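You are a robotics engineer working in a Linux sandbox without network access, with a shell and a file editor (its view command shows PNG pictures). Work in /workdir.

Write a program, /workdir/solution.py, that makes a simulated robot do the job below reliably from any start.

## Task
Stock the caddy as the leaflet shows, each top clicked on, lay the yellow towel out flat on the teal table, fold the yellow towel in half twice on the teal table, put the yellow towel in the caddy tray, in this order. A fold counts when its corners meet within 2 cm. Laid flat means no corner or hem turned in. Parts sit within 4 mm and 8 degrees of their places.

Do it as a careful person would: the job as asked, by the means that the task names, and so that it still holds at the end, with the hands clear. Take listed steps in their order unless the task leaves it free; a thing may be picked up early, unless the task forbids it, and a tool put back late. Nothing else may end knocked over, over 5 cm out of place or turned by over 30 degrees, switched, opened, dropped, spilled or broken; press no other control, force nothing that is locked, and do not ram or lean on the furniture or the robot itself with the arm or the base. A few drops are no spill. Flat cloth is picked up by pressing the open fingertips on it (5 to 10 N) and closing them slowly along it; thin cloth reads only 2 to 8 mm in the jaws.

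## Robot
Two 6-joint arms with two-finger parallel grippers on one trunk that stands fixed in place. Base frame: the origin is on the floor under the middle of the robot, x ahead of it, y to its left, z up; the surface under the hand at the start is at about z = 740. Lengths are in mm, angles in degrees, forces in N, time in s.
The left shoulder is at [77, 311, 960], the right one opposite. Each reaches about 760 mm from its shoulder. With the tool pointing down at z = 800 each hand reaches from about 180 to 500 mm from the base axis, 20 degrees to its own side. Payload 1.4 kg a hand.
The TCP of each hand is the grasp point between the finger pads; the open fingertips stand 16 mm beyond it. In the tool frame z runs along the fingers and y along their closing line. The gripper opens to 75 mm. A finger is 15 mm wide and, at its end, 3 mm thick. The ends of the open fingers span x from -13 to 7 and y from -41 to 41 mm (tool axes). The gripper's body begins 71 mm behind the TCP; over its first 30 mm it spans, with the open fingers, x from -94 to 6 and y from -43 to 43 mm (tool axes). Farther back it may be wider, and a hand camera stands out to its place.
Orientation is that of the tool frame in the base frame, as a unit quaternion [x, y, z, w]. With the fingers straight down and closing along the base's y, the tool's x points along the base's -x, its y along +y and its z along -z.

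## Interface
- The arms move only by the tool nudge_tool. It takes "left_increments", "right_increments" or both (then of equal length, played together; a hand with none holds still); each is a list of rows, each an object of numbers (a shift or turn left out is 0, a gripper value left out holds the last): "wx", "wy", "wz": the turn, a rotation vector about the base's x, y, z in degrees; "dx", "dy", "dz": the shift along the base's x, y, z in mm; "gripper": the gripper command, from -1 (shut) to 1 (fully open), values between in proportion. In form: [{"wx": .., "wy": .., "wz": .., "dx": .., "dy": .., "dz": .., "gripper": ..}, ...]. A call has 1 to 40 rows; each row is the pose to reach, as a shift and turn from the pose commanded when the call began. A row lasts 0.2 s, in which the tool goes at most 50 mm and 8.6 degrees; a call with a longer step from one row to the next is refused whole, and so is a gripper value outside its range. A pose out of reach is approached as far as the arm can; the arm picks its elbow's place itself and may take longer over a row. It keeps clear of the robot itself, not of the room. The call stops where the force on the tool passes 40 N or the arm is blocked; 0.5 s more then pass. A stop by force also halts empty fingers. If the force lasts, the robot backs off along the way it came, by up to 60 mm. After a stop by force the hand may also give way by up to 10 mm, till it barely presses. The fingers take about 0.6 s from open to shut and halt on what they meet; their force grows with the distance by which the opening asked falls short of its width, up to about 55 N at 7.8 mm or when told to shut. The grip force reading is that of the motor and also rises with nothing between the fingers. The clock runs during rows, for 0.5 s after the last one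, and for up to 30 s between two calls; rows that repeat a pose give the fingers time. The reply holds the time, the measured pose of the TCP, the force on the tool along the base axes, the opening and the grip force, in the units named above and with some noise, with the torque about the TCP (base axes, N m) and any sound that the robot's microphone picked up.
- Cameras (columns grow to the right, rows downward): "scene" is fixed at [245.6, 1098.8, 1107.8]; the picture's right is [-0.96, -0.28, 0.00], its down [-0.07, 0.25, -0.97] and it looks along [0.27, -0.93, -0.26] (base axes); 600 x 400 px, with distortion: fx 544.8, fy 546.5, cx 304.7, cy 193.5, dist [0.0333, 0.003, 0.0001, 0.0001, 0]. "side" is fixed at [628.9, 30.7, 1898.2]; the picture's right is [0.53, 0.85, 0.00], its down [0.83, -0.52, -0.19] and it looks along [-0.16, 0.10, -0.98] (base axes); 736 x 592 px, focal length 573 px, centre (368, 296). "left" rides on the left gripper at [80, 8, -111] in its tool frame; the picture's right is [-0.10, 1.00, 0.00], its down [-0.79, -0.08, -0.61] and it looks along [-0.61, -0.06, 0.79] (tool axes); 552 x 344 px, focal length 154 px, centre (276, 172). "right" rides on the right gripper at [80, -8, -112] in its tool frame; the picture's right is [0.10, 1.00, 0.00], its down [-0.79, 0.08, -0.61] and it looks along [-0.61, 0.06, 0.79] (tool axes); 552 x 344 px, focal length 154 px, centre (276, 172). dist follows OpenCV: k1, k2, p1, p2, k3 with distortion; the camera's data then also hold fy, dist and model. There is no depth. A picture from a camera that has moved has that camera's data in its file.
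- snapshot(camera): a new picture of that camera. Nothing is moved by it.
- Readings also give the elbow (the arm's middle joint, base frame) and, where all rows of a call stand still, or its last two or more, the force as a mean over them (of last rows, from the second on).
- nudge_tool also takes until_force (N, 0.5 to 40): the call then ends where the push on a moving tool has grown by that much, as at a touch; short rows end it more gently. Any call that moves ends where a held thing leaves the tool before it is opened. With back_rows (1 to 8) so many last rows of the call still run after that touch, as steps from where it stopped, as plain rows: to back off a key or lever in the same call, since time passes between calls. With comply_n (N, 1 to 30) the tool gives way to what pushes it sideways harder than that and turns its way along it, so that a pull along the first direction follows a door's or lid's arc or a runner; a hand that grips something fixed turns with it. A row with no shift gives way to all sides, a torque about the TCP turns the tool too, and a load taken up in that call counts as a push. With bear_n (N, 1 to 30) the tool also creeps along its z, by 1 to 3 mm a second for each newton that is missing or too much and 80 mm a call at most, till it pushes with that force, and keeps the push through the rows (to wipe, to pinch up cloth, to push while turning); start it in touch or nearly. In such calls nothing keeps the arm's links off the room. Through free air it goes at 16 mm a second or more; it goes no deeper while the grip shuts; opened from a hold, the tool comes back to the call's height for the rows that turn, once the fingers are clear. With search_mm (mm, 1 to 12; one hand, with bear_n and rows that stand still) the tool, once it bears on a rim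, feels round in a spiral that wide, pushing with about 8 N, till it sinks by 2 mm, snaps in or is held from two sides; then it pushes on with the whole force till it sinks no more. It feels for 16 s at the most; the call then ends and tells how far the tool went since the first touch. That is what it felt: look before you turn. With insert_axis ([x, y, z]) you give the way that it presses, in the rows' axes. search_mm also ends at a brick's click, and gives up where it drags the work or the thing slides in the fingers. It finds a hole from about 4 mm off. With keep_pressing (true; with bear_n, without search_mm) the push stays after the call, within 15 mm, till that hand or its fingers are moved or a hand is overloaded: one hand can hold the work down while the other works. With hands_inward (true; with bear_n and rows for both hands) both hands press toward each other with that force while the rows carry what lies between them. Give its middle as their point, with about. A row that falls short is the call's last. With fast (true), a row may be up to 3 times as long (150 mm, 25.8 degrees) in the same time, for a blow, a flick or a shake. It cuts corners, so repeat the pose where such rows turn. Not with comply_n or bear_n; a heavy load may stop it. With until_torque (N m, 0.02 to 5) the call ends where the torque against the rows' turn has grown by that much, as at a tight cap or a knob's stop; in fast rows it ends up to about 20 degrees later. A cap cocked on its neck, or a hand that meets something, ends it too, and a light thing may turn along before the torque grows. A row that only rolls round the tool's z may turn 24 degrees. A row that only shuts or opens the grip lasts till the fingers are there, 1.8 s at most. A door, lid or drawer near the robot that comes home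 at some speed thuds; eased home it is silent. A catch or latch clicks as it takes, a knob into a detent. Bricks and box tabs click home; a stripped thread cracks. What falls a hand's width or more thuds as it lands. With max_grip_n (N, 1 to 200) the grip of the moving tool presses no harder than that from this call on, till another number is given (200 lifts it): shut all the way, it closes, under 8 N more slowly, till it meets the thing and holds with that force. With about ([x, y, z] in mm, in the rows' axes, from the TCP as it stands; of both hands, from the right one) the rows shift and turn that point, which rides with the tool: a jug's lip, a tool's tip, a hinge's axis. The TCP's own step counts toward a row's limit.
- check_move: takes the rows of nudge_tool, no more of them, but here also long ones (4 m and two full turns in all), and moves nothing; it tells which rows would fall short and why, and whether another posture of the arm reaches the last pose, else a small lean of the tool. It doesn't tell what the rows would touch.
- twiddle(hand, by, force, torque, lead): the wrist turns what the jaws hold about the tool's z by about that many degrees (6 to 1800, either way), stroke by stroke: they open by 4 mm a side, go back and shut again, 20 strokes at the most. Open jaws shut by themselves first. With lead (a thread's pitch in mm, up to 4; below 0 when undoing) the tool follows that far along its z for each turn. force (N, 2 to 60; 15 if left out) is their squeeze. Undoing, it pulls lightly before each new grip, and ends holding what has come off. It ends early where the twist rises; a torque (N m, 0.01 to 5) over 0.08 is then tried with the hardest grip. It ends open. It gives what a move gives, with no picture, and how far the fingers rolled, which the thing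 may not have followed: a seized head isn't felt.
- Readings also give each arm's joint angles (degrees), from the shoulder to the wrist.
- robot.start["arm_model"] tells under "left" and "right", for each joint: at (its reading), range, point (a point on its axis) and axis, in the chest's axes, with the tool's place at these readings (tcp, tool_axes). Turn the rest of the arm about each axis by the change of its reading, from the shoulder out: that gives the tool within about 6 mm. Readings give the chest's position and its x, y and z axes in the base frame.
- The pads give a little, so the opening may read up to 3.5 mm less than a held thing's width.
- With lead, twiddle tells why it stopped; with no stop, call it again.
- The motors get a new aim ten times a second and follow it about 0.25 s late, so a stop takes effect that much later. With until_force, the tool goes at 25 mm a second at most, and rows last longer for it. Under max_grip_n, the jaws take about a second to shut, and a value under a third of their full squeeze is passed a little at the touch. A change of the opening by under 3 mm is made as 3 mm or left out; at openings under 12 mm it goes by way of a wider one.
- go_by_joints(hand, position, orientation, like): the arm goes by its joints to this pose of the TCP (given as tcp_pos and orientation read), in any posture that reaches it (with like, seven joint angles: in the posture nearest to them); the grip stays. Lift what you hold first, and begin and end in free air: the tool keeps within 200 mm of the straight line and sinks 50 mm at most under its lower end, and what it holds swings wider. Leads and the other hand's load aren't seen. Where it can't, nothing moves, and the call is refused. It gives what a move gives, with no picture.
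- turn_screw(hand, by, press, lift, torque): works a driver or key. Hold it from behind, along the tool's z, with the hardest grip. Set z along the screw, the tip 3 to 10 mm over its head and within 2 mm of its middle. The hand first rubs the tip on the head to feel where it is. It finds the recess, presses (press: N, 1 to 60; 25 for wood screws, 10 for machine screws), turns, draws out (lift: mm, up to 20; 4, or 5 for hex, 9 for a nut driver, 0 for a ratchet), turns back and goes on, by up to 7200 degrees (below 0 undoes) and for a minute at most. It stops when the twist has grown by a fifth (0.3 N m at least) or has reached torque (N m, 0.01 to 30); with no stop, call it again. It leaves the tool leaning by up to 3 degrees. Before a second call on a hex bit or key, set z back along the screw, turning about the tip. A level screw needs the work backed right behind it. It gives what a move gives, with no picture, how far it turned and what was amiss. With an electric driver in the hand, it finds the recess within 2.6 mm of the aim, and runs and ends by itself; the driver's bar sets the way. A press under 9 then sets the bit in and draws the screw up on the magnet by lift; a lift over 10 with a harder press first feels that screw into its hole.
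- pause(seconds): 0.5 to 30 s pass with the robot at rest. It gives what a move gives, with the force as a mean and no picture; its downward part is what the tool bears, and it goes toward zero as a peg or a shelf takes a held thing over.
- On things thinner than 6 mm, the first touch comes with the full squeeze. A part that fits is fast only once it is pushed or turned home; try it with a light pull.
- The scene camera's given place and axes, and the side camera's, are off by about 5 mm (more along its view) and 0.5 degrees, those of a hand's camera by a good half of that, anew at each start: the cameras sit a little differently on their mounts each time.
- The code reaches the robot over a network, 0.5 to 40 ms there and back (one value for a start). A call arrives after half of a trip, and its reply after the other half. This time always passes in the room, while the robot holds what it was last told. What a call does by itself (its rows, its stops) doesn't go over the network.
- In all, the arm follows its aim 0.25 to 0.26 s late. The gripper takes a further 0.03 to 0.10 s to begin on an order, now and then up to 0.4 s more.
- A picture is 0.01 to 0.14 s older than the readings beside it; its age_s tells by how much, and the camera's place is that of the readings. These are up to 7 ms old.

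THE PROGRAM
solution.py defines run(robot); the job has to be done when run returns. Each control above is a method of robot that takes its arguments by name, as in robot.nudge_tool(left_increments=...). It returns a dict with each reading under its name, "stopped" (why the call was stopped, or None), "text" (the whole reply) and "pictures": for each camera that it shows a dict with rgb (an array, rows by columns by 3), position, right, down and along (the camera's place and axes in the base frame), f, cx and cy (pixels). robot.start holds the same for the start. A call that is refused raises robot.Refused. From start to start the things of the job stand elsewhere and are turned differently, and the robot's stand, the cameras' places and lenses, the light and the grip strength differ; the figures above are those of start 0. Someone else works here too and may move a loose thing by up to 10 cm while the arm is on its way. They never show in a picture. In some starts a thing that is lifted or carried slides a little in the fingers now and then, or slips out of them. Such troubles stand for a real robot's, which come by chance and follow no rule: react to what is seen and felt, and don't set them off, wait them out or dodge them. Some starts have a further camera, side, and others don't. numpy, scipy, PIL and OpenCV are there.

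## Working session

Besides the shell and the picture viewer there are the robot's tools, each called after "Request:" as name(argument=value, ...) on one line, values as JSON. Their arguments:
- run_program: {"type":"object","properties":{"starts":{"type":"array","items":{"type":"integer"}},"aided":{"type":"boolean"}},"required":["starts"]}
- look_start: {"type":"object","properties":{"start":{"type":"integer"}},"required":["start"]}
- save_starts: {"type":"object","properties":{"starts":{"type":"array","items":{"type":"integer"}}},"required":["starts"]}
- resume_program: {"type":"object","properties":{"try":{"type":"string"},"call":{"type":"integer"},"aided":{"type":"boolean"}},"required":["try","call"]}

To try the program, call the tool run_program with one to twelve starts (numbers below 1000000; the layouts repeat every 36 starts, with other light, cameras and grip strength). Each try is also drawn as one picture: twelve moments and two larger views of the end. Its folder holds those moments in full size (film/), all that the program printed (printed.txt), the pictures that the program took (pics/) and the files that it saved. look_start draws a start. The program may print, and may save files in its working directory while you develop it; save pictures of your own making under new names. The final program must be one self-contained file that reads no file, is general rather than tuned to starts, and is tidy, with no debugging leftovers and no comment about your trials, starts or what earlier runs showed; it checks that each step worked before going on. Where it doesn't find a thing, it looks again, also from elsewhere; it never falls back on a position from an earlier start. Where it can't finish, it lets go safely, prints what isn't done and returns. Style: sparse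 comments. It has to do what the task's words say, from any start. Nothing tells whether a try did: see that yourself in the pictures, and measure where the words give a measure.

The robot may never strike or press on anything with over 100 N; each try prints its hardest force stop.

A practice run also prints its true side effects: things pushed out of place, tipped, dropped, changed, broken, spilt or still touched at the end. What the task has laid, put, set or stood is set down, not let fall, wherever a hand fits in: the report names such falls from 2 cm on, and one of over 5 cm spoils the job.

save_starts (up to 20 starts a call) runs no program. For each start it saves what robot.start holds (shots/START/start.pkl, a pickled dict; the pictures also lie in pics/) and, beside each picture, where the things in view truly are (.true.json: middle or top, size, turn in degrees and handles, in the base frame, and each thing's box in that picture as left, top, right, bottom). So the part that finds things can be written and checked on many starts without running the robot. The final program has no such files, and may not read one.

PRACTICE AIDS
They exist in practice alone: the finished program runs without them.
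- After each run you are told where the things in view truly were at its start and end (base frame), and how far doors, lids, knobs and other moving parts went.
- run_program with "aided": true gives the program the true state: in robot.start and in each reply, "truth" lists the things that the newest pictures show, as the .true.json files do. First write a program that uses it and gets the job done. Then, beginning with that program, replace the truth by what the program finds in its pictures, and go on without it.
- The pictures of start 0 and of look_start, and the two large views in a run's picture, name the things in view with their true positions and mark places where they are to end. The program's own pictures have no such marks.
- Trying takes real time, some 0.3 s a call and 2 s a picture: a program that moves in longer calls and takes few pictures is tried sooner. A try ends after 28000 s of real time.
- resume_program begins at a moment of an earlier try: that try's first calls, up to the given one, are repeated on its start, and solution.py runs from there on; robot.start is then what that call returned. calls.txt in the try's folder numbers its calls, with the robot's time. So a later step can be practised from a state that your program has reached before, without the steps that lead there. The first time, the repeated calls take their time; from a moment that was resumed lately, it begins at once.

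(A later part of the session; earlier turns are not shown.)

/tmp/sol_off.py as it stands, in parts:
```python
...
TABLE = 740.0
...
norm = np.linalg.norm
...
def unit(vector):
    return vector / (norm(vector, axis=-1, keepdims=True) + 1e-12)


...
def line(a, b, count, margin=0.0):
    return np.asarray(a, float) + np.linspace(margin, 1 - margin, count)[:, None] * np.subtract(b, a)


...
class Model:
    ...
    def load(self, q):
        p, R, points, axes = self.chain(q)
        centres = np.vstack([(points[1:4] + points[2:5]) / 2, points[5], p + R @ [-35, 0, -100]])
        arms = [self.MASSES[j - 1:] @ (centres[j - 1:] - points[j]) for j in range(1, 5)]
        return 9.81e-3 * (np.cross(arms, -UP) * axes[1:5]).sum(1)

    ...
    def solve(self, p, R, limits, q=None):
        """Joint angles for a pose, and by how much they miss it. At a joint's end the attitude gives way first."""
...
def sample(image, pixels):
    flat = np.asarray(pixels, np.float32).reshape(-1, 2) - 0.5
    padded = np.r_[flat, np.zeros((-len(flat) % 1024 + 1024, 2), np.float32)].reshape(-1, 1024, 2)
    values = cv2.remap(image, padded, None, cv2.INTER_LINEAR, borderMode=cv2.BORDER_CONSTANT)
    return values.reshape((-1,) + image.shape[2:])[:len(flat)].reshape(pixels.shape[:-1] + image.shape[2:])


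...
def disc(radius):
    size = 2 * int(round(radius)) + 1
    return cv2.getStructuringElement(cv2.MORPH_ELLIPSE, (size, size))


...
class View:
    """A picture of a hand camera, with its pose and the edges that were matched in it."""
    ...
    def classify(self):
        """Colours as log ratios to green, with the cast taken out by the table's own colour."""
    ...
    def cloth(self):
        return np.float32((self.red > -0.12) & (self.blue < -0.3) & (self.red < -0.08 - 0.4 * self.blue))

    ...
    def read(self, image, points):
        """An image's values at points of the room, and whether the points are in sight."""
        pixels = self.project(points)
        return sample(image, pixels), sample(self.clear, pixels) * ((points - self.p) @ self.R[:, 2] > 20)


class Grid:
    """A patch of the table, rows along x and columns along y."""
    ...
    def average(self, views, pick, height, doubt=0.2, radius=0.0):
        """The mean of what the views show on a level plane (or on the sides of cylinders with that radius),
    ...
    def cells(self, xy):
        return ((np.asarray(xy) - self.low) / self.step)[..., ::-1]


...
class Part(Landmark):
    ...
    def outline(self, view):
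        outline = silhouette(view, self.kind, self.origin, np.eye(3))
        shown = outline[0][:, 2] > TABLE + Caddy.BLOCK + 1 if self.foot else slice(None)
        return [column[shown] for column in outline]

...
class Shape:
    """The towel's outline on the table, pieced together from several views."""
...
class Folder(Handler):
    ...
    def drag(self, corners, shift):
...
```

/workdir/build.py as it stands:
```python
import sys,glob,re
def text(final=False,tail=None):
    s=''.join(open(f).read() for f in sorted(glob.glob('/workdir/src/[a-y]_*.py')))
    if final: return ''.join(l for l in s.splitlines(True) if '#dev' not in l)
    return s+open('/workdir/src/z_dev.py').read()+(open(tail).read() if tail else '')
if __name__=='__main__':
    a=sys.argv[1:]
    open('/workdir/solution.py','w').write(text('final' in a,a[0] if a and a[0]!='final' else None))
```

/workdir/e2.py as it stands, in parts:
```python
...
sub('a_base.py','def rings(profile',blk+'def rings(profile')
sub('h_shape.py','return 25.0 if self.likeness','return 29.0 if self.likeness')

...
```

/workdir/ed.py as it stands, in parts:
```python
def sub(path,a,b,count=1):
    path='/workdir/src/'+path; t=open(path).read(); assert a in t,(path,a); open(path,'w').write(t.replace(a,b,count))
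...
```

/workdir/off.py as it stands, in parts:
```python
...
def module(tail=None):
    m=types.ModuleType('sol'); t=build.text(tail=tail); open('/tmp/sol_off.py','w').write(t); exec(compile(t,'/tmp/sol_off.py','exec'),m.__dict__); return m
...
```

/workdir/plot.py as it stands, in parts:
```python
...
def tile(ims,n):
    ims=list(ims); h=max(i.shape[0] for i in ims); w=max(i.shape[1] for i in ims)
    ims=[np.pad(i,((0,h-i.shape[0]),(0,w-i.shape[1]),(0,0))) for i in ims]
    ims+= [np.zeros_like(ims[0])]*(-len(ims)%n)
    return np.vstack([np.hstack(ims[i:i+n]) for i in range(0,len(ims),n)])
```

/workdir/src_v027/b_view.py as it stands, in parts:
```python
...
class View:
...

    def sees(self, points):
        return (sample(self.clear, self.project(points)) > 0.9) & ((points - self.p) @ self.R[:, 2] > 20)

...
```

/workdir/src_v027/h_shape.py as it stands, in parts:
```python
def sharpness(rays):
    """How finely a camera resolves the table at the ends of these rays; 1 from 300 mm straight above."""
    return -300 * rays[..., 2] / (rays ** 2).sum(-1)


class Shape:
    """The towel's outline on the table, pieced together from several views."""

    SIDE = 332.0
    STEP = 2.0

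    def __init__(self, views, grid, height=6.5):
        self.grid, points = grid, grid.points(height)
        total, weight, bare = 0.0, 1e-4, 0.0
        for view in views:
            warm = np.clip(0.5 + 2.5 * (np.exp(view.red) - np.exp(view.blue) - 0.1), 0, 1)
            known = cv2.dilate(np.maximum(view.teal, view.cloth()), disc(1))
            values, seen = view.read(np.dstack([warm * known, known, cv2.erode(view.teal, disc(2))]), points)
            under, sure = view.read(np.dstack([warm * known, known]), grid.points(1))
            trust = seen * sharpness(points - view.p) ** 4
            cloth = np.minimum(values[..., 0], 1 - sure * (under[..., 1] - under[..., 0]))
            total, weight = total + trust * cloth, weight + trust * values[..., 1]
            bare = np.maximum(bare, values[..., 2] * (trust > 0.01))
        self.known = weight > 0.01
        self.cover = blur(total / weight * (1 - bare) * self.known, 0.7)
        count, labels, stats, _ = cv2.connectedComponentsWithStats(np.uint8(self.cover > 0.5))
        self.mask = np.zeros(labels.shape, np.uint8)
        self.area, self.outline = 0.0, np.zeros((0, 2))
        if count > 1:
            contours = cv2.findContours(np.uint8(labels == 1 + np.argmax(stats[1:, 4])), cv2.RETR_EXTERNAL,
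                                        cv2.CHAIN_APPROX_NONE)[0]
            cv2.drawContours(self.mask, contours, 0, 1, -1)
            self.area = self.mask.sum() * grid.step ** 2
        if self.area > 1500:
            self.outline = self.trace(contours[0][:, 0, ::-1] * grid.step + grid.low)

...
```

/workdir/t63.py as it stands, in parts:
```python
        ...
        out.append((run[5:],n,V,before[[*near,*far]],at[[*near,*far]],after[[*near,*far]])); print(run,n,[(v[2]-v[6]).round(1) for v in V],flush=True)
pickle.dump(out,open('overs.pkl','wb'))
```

```bash
cd /workdir && cat > t64.py <<'E'
from off import *
import plot
m=module(); m.note=lambda *a:None
def view(d):
    v=m.View.__new__(m.View); v.rgb=np.float32(d[0]); v.clear=np.float32(d[1]); v.p,v.R,v.focal,v.centre=d[2:6]; v.classify(); return v
def edge(v,origin,u,w,ys,xs,z):
    P=np.dstack([(origin+xs[None,:,None]*u+ys[:,None,None]*w),np.full((len(ys),len(xs)),m.TABLE+z)])
    warm=np.clip(0.5+2.5*(np.exp(v.red)-np.exp(v.blue)-0.1),0,1); known=cv2.dilate(np.maximum(v.teal,v.cloth()),m.disc(1))
    val,seen=v.read(np.dstack([warm,known]),P); ok=((seen*val[...,1]).min(1)>0.8)&(val[:,0,0]>0.7)&(val[:,-1,0]<0.3)
    return np.where(ok,xs[0]+(xs[1]-xs[0])*((val[...,0]>0.5).sum(1)-0.5),np.nan)
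rows=[]; ims=[]
for run,n,V,before,at,after in pickle.load(open('overs.pkl','rb')):
    o=at[1,:2]; w=m.unit(at[0,:2]-o); u=np.array([w[1],-w[0]]); ys=np.arange(20,311,10.); out=[]
    for d in V:
        v=view(d); c=edge(v,o,u,w,ys,np.arange(125,215,1.),12); out.append(c)
    e=[(after[2+j,:2]-after[j,:2])@u for j in (0,1)]
    import warnings; warnings.simplefilter('ignore')
    f=lambda c:' '.join('%3.0f'%np.nanmedian(c[k:k+5]) for k in range(0,30,5))
    print(run.ljust(12),'R e %4.0f'%e[1],'| right cam',f(out[1]),'| left cam',f(out[0]),'| L e %4.0f'%e[0],'cam',(V[1][2]-V[1][8])[:2].round(),round(V[1][2][2]-740))
    rows.append((e[1],np.nanmedian(out[1][:8]),e[0],np.nanmedian(out[1][-8:]),np.nanmedian(out[0][-12:]),np.nanmedian(out[0][:8])))
rows=np.array(rows)
for a,b in ((0,1),(2,3),(2,4),(0,5)):
    r=rows[~np.isnan(rows[:,b])]; A=np.c_[np.ones(len(r)),r[:,b]-170]; k=np.linalg.lstsq(A,r[:,a],rcond=None)[0]; print(a,b,len(r),k,np.std(r[:,a]),np.std(r[:,a]-A@k))
E
python3 t64.py
```

```text
026_start0   R e   -2 | right cam nan nan nan 178 nan nan | left cam nan nan nan nan nan 196 | L e  -13 cam [ 51. -67.] 205
026_start1   R e   -9 | right cam nan nan nan nan nan nan | left cam nan nan nan nan nan nan | L e   -0 cam [ 58. -61.] 206
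026_start1   R e    1 | right cam nan nan nan nan nan nan | left cam nan nan nan nan nan nan | L e    8 cam [ 41. -73.] 205
026_start12  R e    2 | right cam nan nan nan nan nan nan | left cam nan nan nan nan nan 212 | L e    6 cam [ 42. -70.] 206
026_start15  R e    0 | right cam nan nan nan nan nan nan | left cam nan nan nan nan nan nan | L e   15 cam [-24. -79.] 214
026_start15  R e  -14 | right cam nan nan nan nan nan nan | left cam nan nan nan 170 168 nan | L e   -0 cam [-25. -78.] 215
026_start18  R e    8 | right cam 190 188 184 184 184 182 | left cam nan nan nan nan nan nan | L e    3 cam [ 54. -62.] 206
026_start2   R e  -12 | right cam 188 188 190 188 188 nan | left cam nan nan nan nan nan nan | L e   -5 cam [ -1. -78.] 213
026_start22  R e  -30 | right cam nan nan nan nan nan nan | left cam nan nan nan nan nan 156 | L e  -25 cam [-21. -77.] 213
026_start22  R e   -6 | right cam nan nan nan nan nan nan | left cam nan nan nan nan nan nan | L e    3 cam [-45. -72.] 213
026_start27  R e   -1 | right cam nan nan nan nan nan nan | left cam nan nan nan nan nan nan | L e    2 cam [ 25. -73.] 206
026_start3   R e   -3 | right cam 196 196 198 nan 200 nan | left cam nan nan nan nan nan nan | L e    2 cam [ 25. -77.] 217
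026_start3   R e  -12 | right cam nan nan nan nan nan nan | left cam nan nan nan nan nan nan | L e   -1 cam [ 43. -72.] 211
026_start4   R e  -20 | right cam nan 184 nan nan nan nan | left cam nan nan nan nan nan nan | L e   -2 cam [-13. -88.] 216
026_start5   R e  -10 | right cam nan 178 nan nan nan nan | left cam nan nan nan nan nan nan | L e   -6 cam [ 48. -63.] 205
026_start6   R e   16 | right cam nan nan nan nan nan nan | left cam nan nan nan nan nan nan | L e   -2 cam [ 45. -65.] 204
027_start10  R e   -7 | right cam nan nan nan nan nan nan | left cam nan nan nan nan nan nan | L e   -6 cam [ 54. -64.] 206
027_start11  R e    4 | right cam nan nan nan nan nan nan | left cam nan nan nan nan nan nan | L e   17 cam [ 49. -60.] 195
027_start14  R e   -5 | right cam nan nan 172 166 162 nan | left cam nan nan nan nan nan nan | L e  -20 cam [ 46. -65.] 201
027_start28  R e  -21 | right cam nan nan nan nan nan nan | left cam nan nan nan nan nan nan | L e  -17 cam [ 48. -65.] 200
027_start33  R e  -24 | right cam nan nan nan 174 nan nan | left cam nan nan nan nan nan nan | L e  -15 cam [ 20. -83.] 204
027_start7   R e    5 | right cam 192 192 194 195 196 198 | left cam nan nan nan nan nan nan | L e    6 cam [ 53. -63.] 206
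027_start8   R e   -1 | right cam 192 nan nan 182 182 180 | left cam nan nan nan nan nan nan | L e   -3 cam [ 45. -71.] 206
027_start9   R e   13 | right cam nan nan nan nan nan nan | left cam nan nan nan nan nan nan | L e    3 cam [ 47. -75.] 208
0 1 6 [-13.4   0.6] 7.287153883595502 6.560983654979852
2 3 4 [-2.7  0.2] 3.0843368415558716 2.36606236159641
2 4 4 [-12.6   0.3] 11.89072614551663 9.050370074266203
0 5 0 [0. 0.] nan nan
```

```bash
cd /workdir && sed -i 's/        V=\[\]/        V=[]; h.rig.readings.update({k:v for k,v in C[n-3][2].items() if k!="pictures"})/' t63.py && python3 t63.py | tail -4 && python3 t64.py
```

```text
runs/027_start33 275 [array([ 0.7,  0.3, -0. ]), array([-0.7, -0.7,  0.4])]
runs/027_start7 231 [array([ 0.4, -0.4, -0.2]), array([ 0.2, -1.7,  1.1])]
runs/027_start8 352 [array([ 0.3, -0.3,  0.2]), array([-0.3, -1.2,  0.3])]
runs/027_start9 284 [array([ 0.3,  0.3, -0.1]), array([ 0.3, -0.8,  0.3])]
026_start0   R e   -2 | right cam nan nan 158 nan 156 nan | left cam nan nan nan nan nan nan | L e  -13 cam [ 47. -72.] 139
026_start1   R e   -9 | right cam nan nan nan nan nan nan | left cam nan nan nan nan nan nan | L e   -0 cam [ 56. -64.] 139
026_start1   R e    1 | right cam nan nan nan nan nan nan | left cam nan nan nan nan nan nan | L e    8 cam [ 38. -76.] 137
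026_start12  R e    2 | right cam nan nan nan nan nan nan | left cam nan nan nan nan nan nan | L e    6 cam [ 40. -72.] 138
026_start15  R e    0 | right cam nan nan nan nan nan nan | left cam nan nan nan nan nan nan | L e   15 cam [-25. -80.] 141
026_start15  R e  -14 | right cam nan nan nan nan nan nan | left cam nan nan nan nan nan nan | L e   -0 cam [-29. -79.] 144
026_start18  R e    8 | right cam nan 160 160 162 160 nan | left cam nan nan nan nan nan nan | L e    3 cam [ 52. -65.] 139
026_start2   R e  -12 | right cam 156 156 156 nan 160 160 | left cam 162 160 nan nan nan nan | L e   -5 cam [ -5. -80.] 143
026_start22  R e  -30 | right cam nan nan nan nan nan nan | left cam nan nan nan nan nan nan | L e  -25 cam [-24. -79.] 142
026_start22  R e   -6 | right cam 160 162 nan nan nan nan | left cam nan nan nan nan nan nan | L e    3 cam [-47. -74.] 137
026_start27  R e   -1 | right cam nan nan nan nan nan nan | left cam nan nan nan nan nan nan | L e    2 cam [ 23. -76.] 135
026_start3   R e   -3 | right cam 159 160 162 nan nan nan | left cam nan nan nan nan nan nan | L e    2 cam [ 22. -80.] 145
026_start3   R e  -12 | right cam nan nan nan nan nan nan | left cam nan nan nan nan nan nan | L e   -1 cam [ 42. -74.] 140
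026_start4   R e  -20 | right cam nan nan nan nan nan nan | left cam nan nan nan nan nan nan | L e   -2 cam [-19. -91.] 145
026_start5   R e  -10 | right cam nan nan nan nan nan nan | left cam nan nan nan nan nan nan | L e   -6 cam [ 44. -66.] 139
026_start6   R e   16 | right cam nan nan nan nan nan nan | left cam nan nan nan nan nan nan | L e   -2 cam [ 43. -67.] 138
027_start10  R e   -7 | right cam nan nan nan nan nan nan | left cam nan nan nan nan nan nan | L e   -6 cam [ 53. -67.] 139
027_start11  R e    4 | right cam nan nan nan nan nan nan | left cam nan nan nan nan nan nan | L e   17 cam [ 48. -62.] 127
027_start14  R e   -5 | right cam nan 158 156 152 nan nan | left cam nan nan nan nan nan nan | L e  -20 cam [ 42. -68.] 135
027_start28  R e  -21 | right cam nan nan nan nan nan nan | left cam nan nan nan nan nan nan | L e  -17 cam [ 44. -69.] 137
027_start33  R e  -24 | right cam nan 150 nan nan nan nan | left cam nan nan nan nan nan nan | L e  -15 cam [ 14. -84.] 140
027_start7   R e    5 | right cam nan nan nan 164 162 nan | left cam nan nan nan nan nan nan | L e    6 cam [ 52. -66.] 139
027_start8   R e   -1 | right cam nan 158 156 156 156 154 | left cam nan nan nan nan nan nan | L e   -3 cam [ 42. -75.] 138
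027_start9   R e   13 | right cam 162 nan nan nan nan nan | left cam nan nan nan nan nan nan | L e    3 cam [ 44. -77.] 141
0 1 6 [26.7  2.7] 7.514890899885146 5.816688036176829
2 3 5 [17.8  1.8] 6.39343429896391 4.360946514416482
2 4 0 [0. 0.] nan nan
0 5 1 [-0.1  1.2] 0.0 0.0
```

```bash
cd /workdir && sed -i 's/ok=((seen\*val\[...,1\]).min(1)>0.8)/ok=(seen.min(1)>0.8)\&(val[...,1].mean(1)>0.7)/; s/np.arange(125,215,1.)/np.arange(132,200,1.)/' t64.py && python3 t64.py
```

```text
026_start0   R e   -2 | right cam 158 158 158 158 156 154 | left cam nan 162 162 160 158 156 | L e  -13 cam [ 47. -72.] 139
026_start1   R e   -9 | right cam nan 158 162 164 164 164 | left cam 154 158 162 162 162 162 | L e   -0 cam [ 56. -64.] 139
026_start1   R e    1 | right cam 162 164 166 166 166 164 | left cam 160 162 164 166 166 nan | L e    8 cam [ 38. -76.] 137
026_start12  R e    2 | right cam 160 162 164 162 162 162 | left cam nan nan 164 164 162 160 | L e    6 cam [ 40. -72.] 138
026_start15  R e    0 | right cam 166 168 168 nan nan nan | left cam nan nan nan nan 170 nan | L e   15 cam [-25. -80.] 141
026_start15  R e  -14 | right cam 154 158 160 nan nan nan | left cam nan 156 158 158 157 nan | L e   -0 cam [-29. -79.] 144
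026_start18  R e    8 | right cam 162 160 160 162 160 162 | left cam 162 160 162 162 162 nan | L e    3 cam [ 52. -65.] 139
026_start2   R e  -12 | right cam 156 156 156 158 158 160 | left cam 162 160 157 158 158 162 | L e   -5 cam [ -5. -80.] 143
026_start22  R e  -30 | right cam 146 148 150 nan nan nan | left cam 140 144 146 146 148 nan | L e  -25 cam [-24. -79.] 142
026_start22  R e   -6 | right cam 160 162 162 nan nan nan | left cam nan nan nan nan nan nan | L e    3 cam [-47. -74.] 137
026_start27  R e   -1 | right cam 158 162 162 158 156 154 | left cam nan 160 158 156 154 nan | L e    2 cam [ 23. -76.] 135
026_start3   R e   -3 | right cam 158 160 162 164 164 164 | left cam nan nan nan nan nan nan | L e    2 cam [ 22. -80.] 145
026_start3   R e  -12 | right cam 156 158 160 160 160 160 | left cam 154 156 158 158 158 158 | L e   -1 cam [ 42. -74.] 140
026_start4   R e  -20 | right cam 144 148 154 156 160 162 | left cam 144 146 150 nan nan nan | L e   -2 cam [-19. -91.] 145
026_start5   R e  -10 | right cam 156 158 158 158 158 156 | left cam 167 168 168 166 162 164 | L e   -6 cam [ 44. -66.] 139
026_start6   R e   16 | right cam 166 166 166 164 162 164 | left cam nan nan nan nan 158 166 | L e   -2 cam [ 43. -67.] 138
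027_start10  R e   -7 | right cam 156 152 150 150 152 154 | left cam nan nan 152 nan nan nan | L e   -6 cam [ 53. -67.] 139
027_start11  R e    4 | right cam nan nan 164 164 164 164 | left cam nan nan nan nan nan nan | L e   17 cam [ 48. -62.] 127
027_start14  R e   -5 | right cam 160 158 156 152 150 148 | left cam nan nan nan nan nan nan | L e  -20 cam [ 42. -68.] 135
027_start28  R e  -21 | right cam 146 148 148 150 150 150 | left cam nan nan nan nan nan nan | L e  -17 cam [ 44. -69.] 137
027_start33  R e  -24 | right cam 150 150 150 150 nan nan | left cam 146 146 146 148 148 nan | L e  -15 cam [ 14. -84.] 140
027_start7   R e    5 | right cam nan 160 162 164 162 162 | left cam nan nan nan nan nan nan | L e    6 cam [ 52. -66.] 139
027_start8   R e   -1 | right cam 158 156 156 156 156 154 | left cam nan nan nan nan nan nan | L e   -3 cam [ 42. -75.] 138
027_start9   R e   13 | right cam 162 164 166 164 162 nan | left cam nan nan nan nan nan nan | L e    3 cam [ 44. -77.] 141
0 1 23 [15.9  1.7] 11.2280735863256 5.4483072636544225
2 3 19 [14.9  1.5] 8.451577749466233 4.98881656407441
2 4 14 [12.5  1.3] 9.72217331522556 5.258187563449083
0 5 11 [5.  1.1] 10.70229636994028 6.618714375498604
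```

```bash
cd /workdir && python3 fs.py '027*' | cut -c1-200; cat > t62.py <<'E'
import re,glob,cv2,plot,sys
ims=[]
for s in (11,33,28,14,7,9,10,8):
    f=sorted(glob.glob(f'runs/027_start{s}/*_over_right.png'))[-1]
    im=cv2.imread(f); cv2.putText(im,str(s),(3,14),0,.5,(255,255,255)); ims.append(im)
cv2.imwrite('v/a.png',plot.tile(ims,3))
E
python3 t62.py
```

```text
027_7         half L   6  -5 R   5   8 | aside L   6  -5 R   6   6 | qu    6  -5,  12   8,   4  -3 z20 S 14 | end  -14  15, -30  16, -30  40 z11 S 50 |
027_8         half L  -3   6 R  -1  11 | aside L  -2   3 R  -3   9 | qu   -4   6,  -1   2,  -1  -1 z22 S  7 | end  -30  15, -34  26, -35  40 z14 S 53 |
027_9         half L   3  -5 R  13  10 | aside L   3  -5 R  11   8 | qu    3  -5,   8   1,   1 -13 z24 S 15 | end   15  29,  30  34,  45  35 z11 S 57 |
027_10        half L  -7  14 R  -9  16 | aside L  -6  13 R -13  17 | qu   -7  14,  -8  15,  -1  16 z26 S 17 | end    8  25,  34  37,  38  37 z11 S 53 |
027_11        half L  17   4 R   4  13 | aside L  17   1 R   4  10 | qu   14   2,   9  -3,   2  -5 z23 S 14 | end   13  31,  30  31,  44  35 z13 S 56 |
027_13       
027_14        half L -20   6 R  -5  12 | aside L -19   2 R  -7  12 | qu  -19   3, -13  -5, -11  -9 z24 S 19 | end -273  82,-278  98,-286 106 z11 S305 |
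027_16       
027_17       
027_20       
027_28        half L -17   6 R -21  14 | aside L -15   6 R -20  14 | qu  -16   7, -13  -5,   2  -9 z26 S 24 | end -261 113,-269 140,-274 133 z11 S304 |
027_33        half L -15   3 R -25  12 | aside L -16   2 R -28   9 | qu  -16   2, -12  -2,  10 -11 z25 S 29 | end -149-148,-150-151,-144-129 z32 S212 |
half 8 median [-5.  5. -3. 12.] std [12.  6. 12.  2.]
aside 8 median [-4.  2. -5. 10.] std [12.  5. 13.  3.]
qu 8 median [-6.  2. -4. -0.  2. -7.] std [11.  6. 10.  7.  6.  9.]
```

View /workdir/v/a.png

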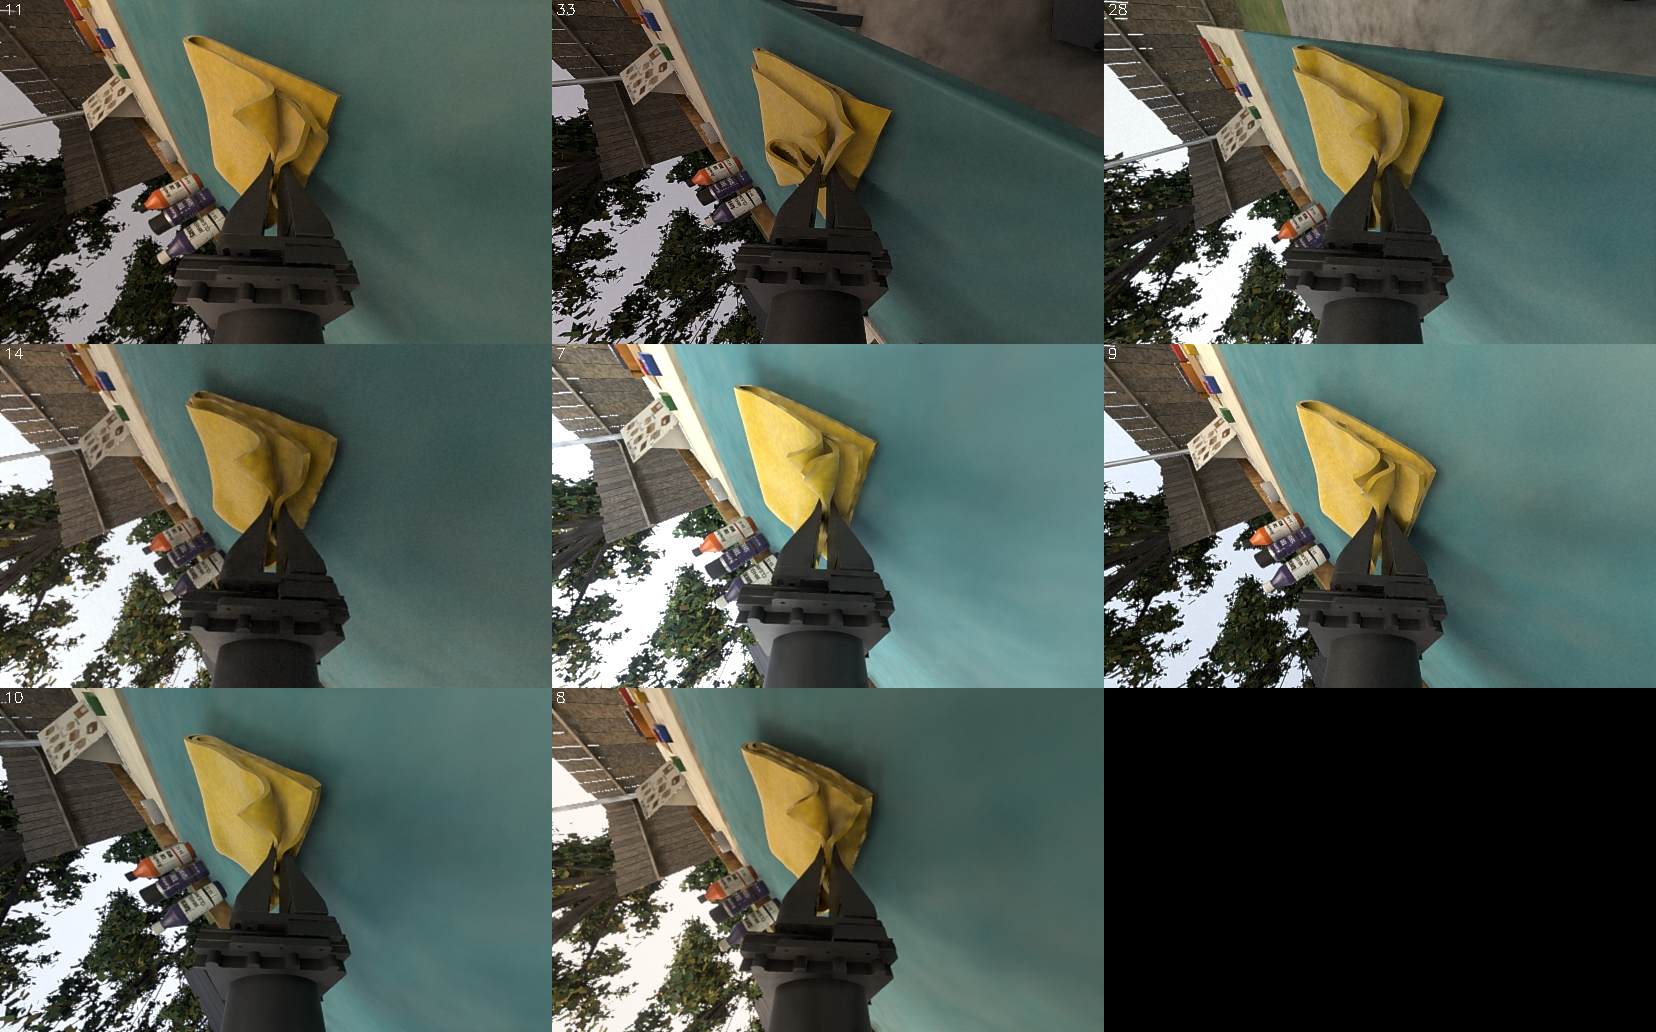

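```bash
cd /workdir && cat > t65.py <<'E'
from off import *
import plot,warnings; warnings.simplefilter('ignore')
m=module(); m.note=lambda *a:None
def view(d):
    v=m.View.__new__(m.View); v.rgb=np.float32(d[0]); v.clear=np.float32(d[1]); v.p,v.R,v.focal,v.centre=d[2:6]; v.classify(); return v
rows=[]; ims=[]
for run,n,V,before,at,after in pickle.load(open('overs.pkl','rb')):
    o=at[1,:2]; w=m.unit(at[0,:2]-o); u=np.array([w[1],-w[0]]); c=o+165*w+80*u
    V=[view(d) for d in V]; g=m.Grid(c-220,c+220,2); s=m.Shape(V,g,11)
    sure=cv2.erode(np.float32(s.known),m.disc(3),borderValue=0); ok=m.sample(sure,g.cells(s.outline)+0.5)>=0.5
    P=(s.outline[ok]-o)@np.c_[u,w]; e=[(after[2+j,:2]-after[j,:2])@u for j in (0,1)]
    cr=P[(P[:,0]>120)&(abs(P[:,1]-164)<140)]; hem=P[(P[:,0]<40)&(abs(P[:,1]-164)<100)]
    def trend(p,at,scale=110):
        if len(p)<12: return np.nan
        W=np.exp(-abs(p[:,1]-at)/scale); A=np.c_[np.ones(len(p)),p[:,1]-at]; k=np.array([np.median(p[:,0]),0])
        for _ in range(4):
            ww=W/(1+((p[:,0]-A@k)/3)**2); k=np.linalg.solve(A.T@(A*ww[:,None])+np.diag([1e-6,2000*0+500]),A.T@(ww*p[:,0]))
        return k[0]
    r=(e[0],trend(cr,310),e[1],trend(cr,18),trend(hem,310,999),trend(hem,18,999)); rows.append(r)
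    print(run.ljust(12),'L e %4.0f c %4.0f | R e %4.0f c %4.0f | hem %4.0f %4.0f'%r,len(cr),len(hem))
    im=np.ascontiguousarray(np.clip(g.average(V,lambda v:v.rgb,11,0.001)[0],0,255).astype(np.uint8))[...,::-1].copy()
    for p,k in zip(s.outline,ok): cv2.circle(im,tuple(np.int32(g.cells(p)+.5)),0,(0,0,255) if k else (255,0,0),-1)
    ims.append(cv2.resize(im[35:185],None,fx=1.5,fy=1.5))
rows=np.array(rows)
for a,b in ((0,1),(2,3)):
    r=rows[~np.isnan(rows[:,b])]; A=np.c_[np.ones(len(r)),r[:,b]-160]; k=np.linalg.lstsq(A,r[:,a],rcond=None)[0]; print(a,b,len(r),k,np.std(r[:,a]),np.std(r[:,a]-A@k))
cv2.imwrite('v/a.png',plot.tile(ims,5))
E
python3 t65.py
```

```text
026_start0   L e  -13 c  157 | R e   -2 c  159 | hem  nan  nan 59 0
026_start1   L e   -0 c  nan | R e   -9 c  nan | hem  nan  nan 5 0
026_start1   L e    8 c  nan | R e    1 c  nan | hem    5    6 0 71
026_start12  L e    6 c  nan | R e    2 c  nan | hem  nan  nan 0 0
026_start15  L e   15 c  171 | R e    0 c  164 | hem    6    1 85 39
026_start15  L e   -0 c  155 | R e  -14 c  154 | hem  nan  nan 82 3
026_start18  L e    3 c  162 | R e    8 c  162 | hem  nan  nan 114 0
026_start2   L e   -5 c  157 | R e  -12 c  157 | hem  nan  nan 62 0
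026_start22  L e  -25 c  148 | R e  -30 c  144 | hem  nan  nan 65 0
026_start22  L e    3 c  nan | R e   -6 c  nan | hem  -12   -8 8 85
026_start27  L e    2 c  161 | R e   -1 c  161 | hem   -2   -4 21 53
026_start3   L e    2 c  169 | R e   -3 c  158 | hem   -0  -12 46 98
026_start3   L e   -1 c  nan | R e  -12 c  nan | hem  nan  nan 8 0
026_start4   L e   -2 c  161 | R e  -20 c  143 | hem   -3   -9 36 77
026_start5   L e   -6 c  nan | R e  -10 c  nan | hem  nan  nan 11 0
026_start6   L e   -2 c  nan | R e   16 c  nan | hem  nan  nan 3 0
027_start10  L e   -6 c  153 | R e   -7 c  155 | hem   -1   -3 123 52
027_start11  L e   17 c  159 | R e    4 c  165 | hem    0   -2 37 76
027_start14  L e  -20 c  145 | R e   -5 c  163 | hem    2    5 74 66
027_start28  L e  -17 c  149 | R e  -21 c  146 | hem    0   -4 92 37
027_start33  L e  -15 c  146 | R e  -24 c  148 | hem  nan  nan 57 0
027_start7   L e    6 c  168 | R e    5 c  158 | hem   -1   -5 80 82
027_start8   L e   -3 c  155 | R e   -1 c  159 | hem  -14   -1 65 91
027_start9   L e    3 c  164 | R e   13 c  162 | hem    0   -1 68 17
0 1 17 [-0.5  1.2] 11.219377812868728 6.476607766944768
2 3 17 [-0.9  1.5] 11.705986978449507 5.358619050501238
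```

View /workdir/v/a.png

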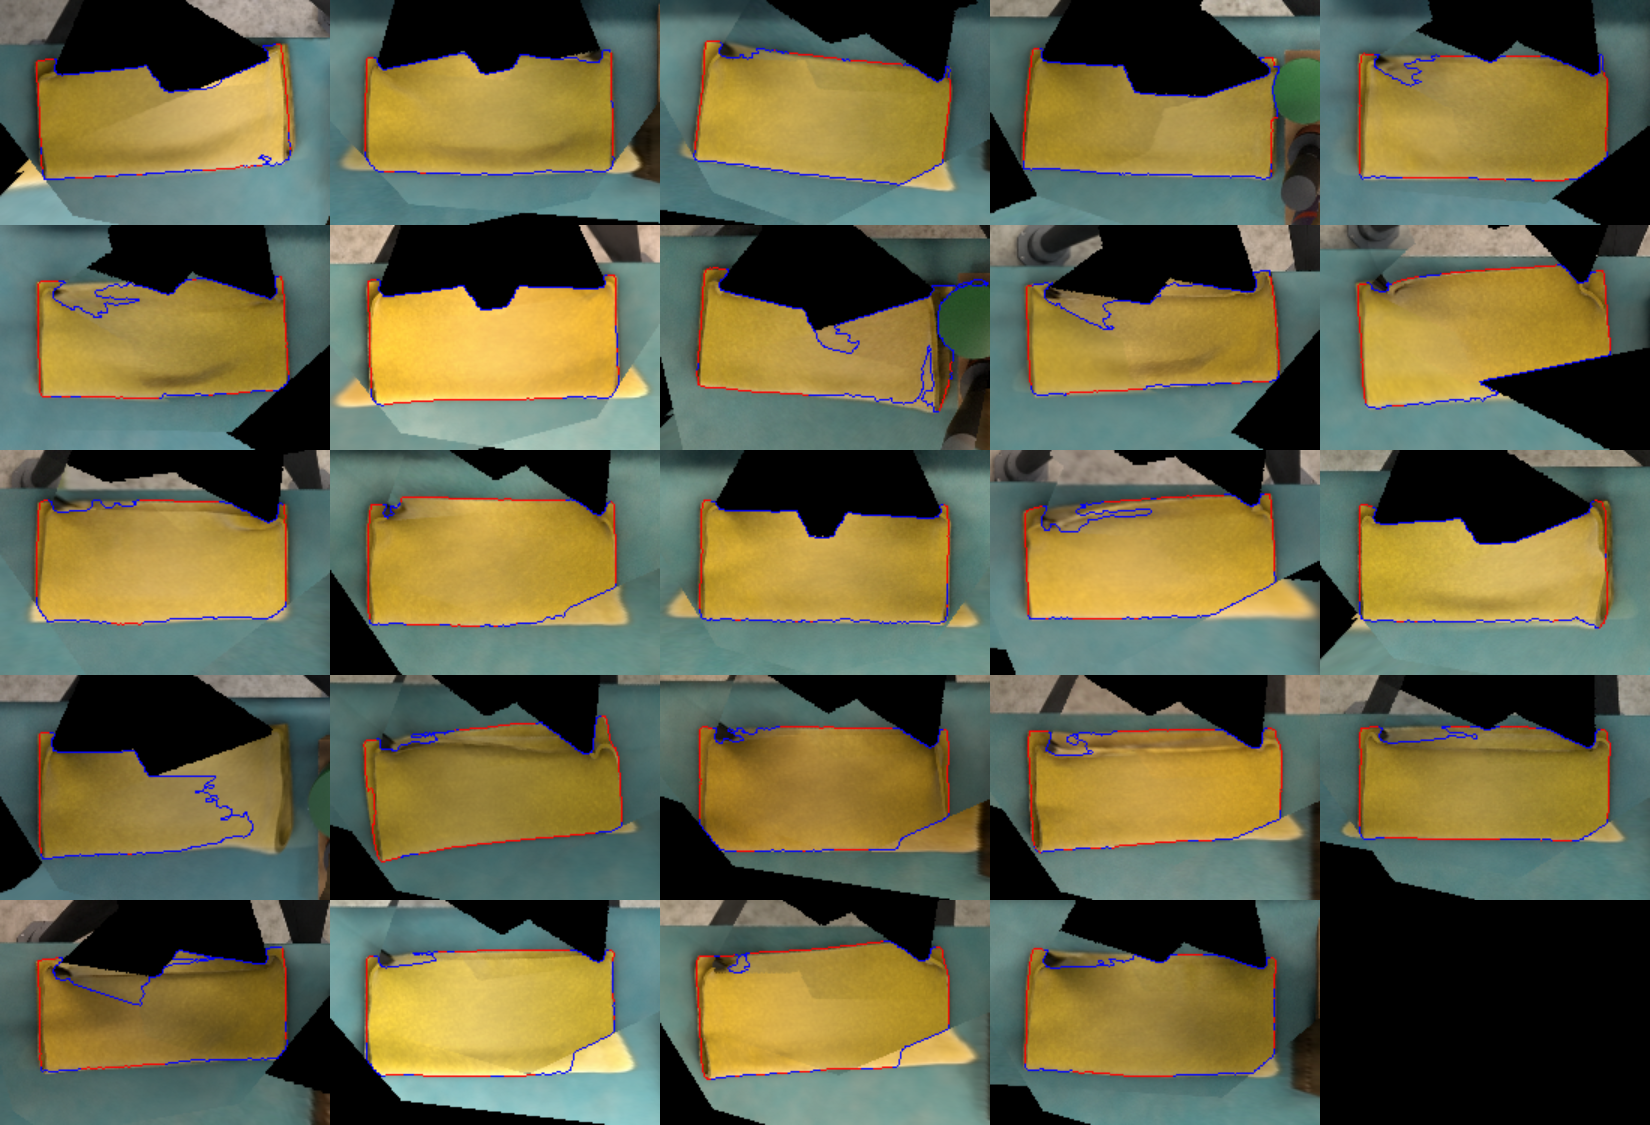

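```bash
cd /workdir && cp -r src src_v031 && sed -n 1,75p src/a_base.py && cat ed.py
```

```text
"""Stock the caddy, lay the towel flat, fold it twice and put it in the tray.

The hand cameras first calibrate both arms against the caddy and the table. All places are
in that calibrated frame (mm), with the table's top at z = TABLE.
"""
import copy
import itertools
import re

import cv2
import numpy as np

TABLE = 740.0
TIP = 16.0
OPEN = 75.0
UP = np.array([0.0, 0.0, 1.0])
DOWN = np.diag([-1.0, 1.0, -1.0])
norm = np.linalg.norm


class Failure(Exception):
    pass


def turn(vector):
    return cv2.Rodrigues(np.asarray(vector, float))[0]


def turn_of(rotation):
    return cv2.Rodrigues(np.ascontiguousarray(rotation))[0].ravel()


def unit(vector):
    return vector / (norm(vector, axis=-1, keepdims=True) + 1e-12)


def cross(a, b):
    return a[..., 0] * b[..., 1] - a[..., 1] * b[..., 0]


def heading(degrees):
    return np.array([np.cos(np.radians(degrees)), np.sin(np.radians(degrees))])


def bearing(vector):
    return float(np.degrees(np.arctan2(vector[1], vector[0])))


def wrap(degrees, period=360.0):
    return (degrees + period / 2) % period - period / 2


def at_height(xy, height):
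    return np.array([xy[0], xy[1], TABLE + height])


def attitude(yaw, tilt=0.0, lean=0.0):
    """The tool with its back toward yaw, its fingers swung that way by tilt and leftward by lean."""
    yaw, tilt, lean = np.radians([yaw, tilt, lean])
    return turn([0, 0, yaw]) @ turn([0, -tilt, 0]) @ turn([lean, 0, 0]) @ DOWN


def swung(R, way, degrees):
    """The attitude with its fingers swung that way."""
    return turn(np.radians(degrees) * np.array([way[1], -way[0], 0])) @ R


def rings(profile, count=40):
    angles = np.linspace(0, 2 * np.pi, count, endpoint=False)
    return np.vstack([np.c_[r * np.cos(angles), r * np.sin(angles), np.full(count, z)] for r, z in profile])


def line(a, b, count, margin=0.0):
    return np.asarray(a, float) + np.linspace(margin, 1 - margin, count)[:, None] * np.subtract(b, a)

def sub(path,a,b,count=1):
    path='/workdir/src/'+path; t=open(path).read(); assert a in t,(path,a); open(path,'w').write(t.replace(a,b,count))
def between(path,a,b,new):
    path='/workdir/src/'+path; t=open(path).read(); i=t.index(a); j=t.index(b,i) if b else len(t); open(path,'w').write(t[:i]+new+t[j:])
```

```bash
cd /workdir && python3 - <<'E'
from ed import *
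sub('b_view.py','''    def sees(self, points):''','''    def warmth(self):
        """From 0 on the table to 1 on the towel, and in proportion on the edge between them."""
        return np.clip(0.5 + 2.5 * (np.exp(self.red) - np.exp(self.blue) - 0.1), 0, 1)

    def sees(self, points):''')
sub('h_shape.py','''            warm = np.clip(0.5 + 2.5 * (np.exp(view.red) - np.exp(view.blue) - 0.1), 0, 1)
            known = cv2.dilate(np.maximum(view.teal, view.cloth()), disc(1))
''','''            warm, known = view.warmth(), cv2.dilate(np.maximum(view.teal, view.cloth()), disc(1))
''')
sub('h_shape.py','''class Shape:''','''def edge_beyond(views, ends, outward, height, scale):
    """How far outward of a line's two ends the views show the cloth's edge, judged from so far along it; else nan."""
    stations, found = line(*ends, 80, 0.01), []
    points = np.dstack([stations[:, None] + np.arange(-28, 48)[:, None] * outward, np.full((80, 76), TABLE + height)])
    for view in views:
        values, seen = view.read(np.dstack([view.warmth(), view.teal]), points)
        cloth, teal = (values[..., 0] > 0.5) & (seen > 0.8), (values[..., 1] > 0.5) & (seen > 0.8)
        rows, steps = np.nonzero(cloth[:, :-9] & cloth[:, 3:-6] & ~cloth[:, 4:-5] & teal[:, 9:])
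        found.append(np.c_[stations[rows], steps - 24.5, sharpness(points[rows, steps] - view.p)])
    found, offsets = np.vstack(found), []
    for end in ends:
        along, values = norm(found[:, :2] - end, axis=1) / scale, found[:, 2]
        J, weights = np.c_[np.ones(len(along)), along], np.exp(-along) * found[:, 3]
        fit = np.array([np.median(values) if len(values) else 0, 0])
        for spread in (12, 6, 3, 3):
            trust = weights / (1 + ((values - J @ fit) / spread) ** 2)
            fit = np.linalg.solve(J.T @ (J * trust[:, None]) + np.diag([1e-6, 0.05 * trust.sum() + 0.1]), J.T @ (trust * values))
        offsets.append(fit[0] if trust.sum() > 0.6 else np.nan)
    return np.array(offsets)


class Shape:''')
E
cat > t66.py <<'E'
from off import *
import warnings; warnings.simplefilter('ignore')
m=module(); m.note=lambda *a:None
def view(d):
    v=m.View.__new__(m.View); v.rgb=np.float32(d[0]); v.clear=np.float32(d[1]); v.p,v.R,v.focal,v.centre=d[2:6]; v.classify(); return v
rows=[]
for run,n,V,before,at,after in pickle.load(open('overs.pkl','rb')):
    near=before[:2,:2]; w=m.unit(near[0]-near[1]); u=np.array([w[1],-w[0]]); V=[view(d) for d in V]
    cr=m.edge_beyond(V,near+161*u,u,12,110); hem=m.edge_beyond(V,near,-u,5,25)
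    e=(after[2:,:2]-after[:2,:2])@u; drag=-(at[:2,:2]-near)@u
    print(run.ljust(12),'e',e.round(),'pred',(2*(cr+np.nan_to_num(hem))).round(),'crease',cr.round(),'hem',hem.round(),'true',drag.round())
    rows+=list(zip(e,cr,hem,drag))
r=np.array(rows); ok=~np.isnan(r[:,1]); r=r[ok]
for name,x in (('crease',r[:,1]),('+hem',r[:,1]+np.nan_to_num(r[:,2])),('+true',r[:,1]+r[:,3])):
    A=np.c_[np.ones(len(r)),x]; k=np.linalg.lstsq(A,r[:,0],rcond=None)[0]; print(name,len(r),k,np.std(r[:,0]),np.std(r[:,0]-A@k))
print(np.nanmean(r[:,2]-r[:,3]),np.nanstd(r[:,2]-r[:,3]))
E
python3 t66.py
```

```text
026_start0   e [-12.  -2.] pred [-5.  0.] crease [-10.  -3.] hem [8. 3.] true [4. 1.]
026_start1   e [-0. -9.] pred [  9. -13.] crease [ 4. -9.] hem [0. 2.] true [-1. -0.]
026_start1   e [8. 1.] pred [15.  4.] crease [ 2. -3.] hem [6. 5.] true [3. 3.]
026_start12  e [6. 2.] pred [ 3. -0.] crease [-2.  1.] hem [ 4. -1.] true [ 3. -2.]
026_start15  e [15. -0.] pred [19.  9.] crease [2. 3.] hem [8. 1.] true [8. 1.]
026_start15  e [ -0. -14.] pred [-11. -15.] crease [-9. -7.] hem [ 3. -0.] true [ 2. -1.]
026_start18  e [3. 8.] pred [ 7. 11.] crease [5. 3.] hem [-1.  3.] true [-3. -2.]
026_start2   e [ -5. -12.] pred [ 6. -5.] crease [ -1. -12.] hem [ 4. 10.] true [3. 7.]
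026_start22  e [-25. -30.] pred [-44. -24.] crease [-22. -15.] hem [nan  3.] true [ 9. -1.]
026_start22  e [ 3. -7.] pred [13.  8.] crease [3. 9.] hem [ 3. -5.] true [ 0. -9.]
026_start27  e [ 2. -2.] pred [-12.   4.] crease [-11.   4.] hem [ 5. -3.] true [ 3. -6.]
026_start3   e [ 2. -3.] pred [12. -3.] crease [4. 1.] hem [ 2. -2.] true [ 0. -4.]
026_start3   e [ -1. -12.] pred [ 3. -3.] crease [3. 3.] hem [-1. -5.] true [-4. -8.]
026_start4   e [ -2. -20.] pred [ 11. -29.] crease [  6. -14.] hem [-0. -1.] true [-3. -6.]
026_start5   e [ -6. -10.] pred [ 5. -6.] crease [ 4. -9.] hem [-2.  6.] true [-4.  4.]
026_start6   e [-2. 16.] pred [ 8. 17.] crease [-2.  4.] hem [5. 4.] true [4. 3.]
027_start10  e [-7. -9.] pred [ 4. -4.] crease [-32.   8.] hem [ 34. -10.] true [ 29. -13.]
027_start11  e [17.  4.] pred [ 8. 12.] crease [-2.  6.] hem [ 5. -1.] true [ 4. -4.]
027_start14  e [-20.  -5.] pred [-25.   6.] crease [-20.   0.] hem [8. 2.] true [7. 1.]
027_start28  e [-17. -21.] pred [-20. -24.] crease [-13.  -8.] hem [ 3. -4.] true [ 2. -7.]
027_start33  e [-15. -24.] pred [-26. -20.] crease [-13.  -8.] hem [nan -2.] true [ 0. -3.]
027_start7   e [6. 5.] pred [ 9. -1.] crease [3. 0.] hem [ 1. -1.] true [-1. -4.]
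027_start8   e [-3. -1.] pred [-5.  8.] crease [-9.  3.] hem [6. 1.] true [ 2. -5.]
027_start9   e [ 3. 13.] pred [2. 7.] crease [ 4. -1.] hem [-4.  5.] true [-7.  2.]
crease 48 [-1.5  0.7] 10.76443112575514 8.640625130484516
+hem 48 [-2.8  1.3] 10.76443112575514 5.955998984055812
+true 48 [0.4 1.4] 10.76443112575514 5.742543676117842
2.4756751171883864 1.3849529189481724
```

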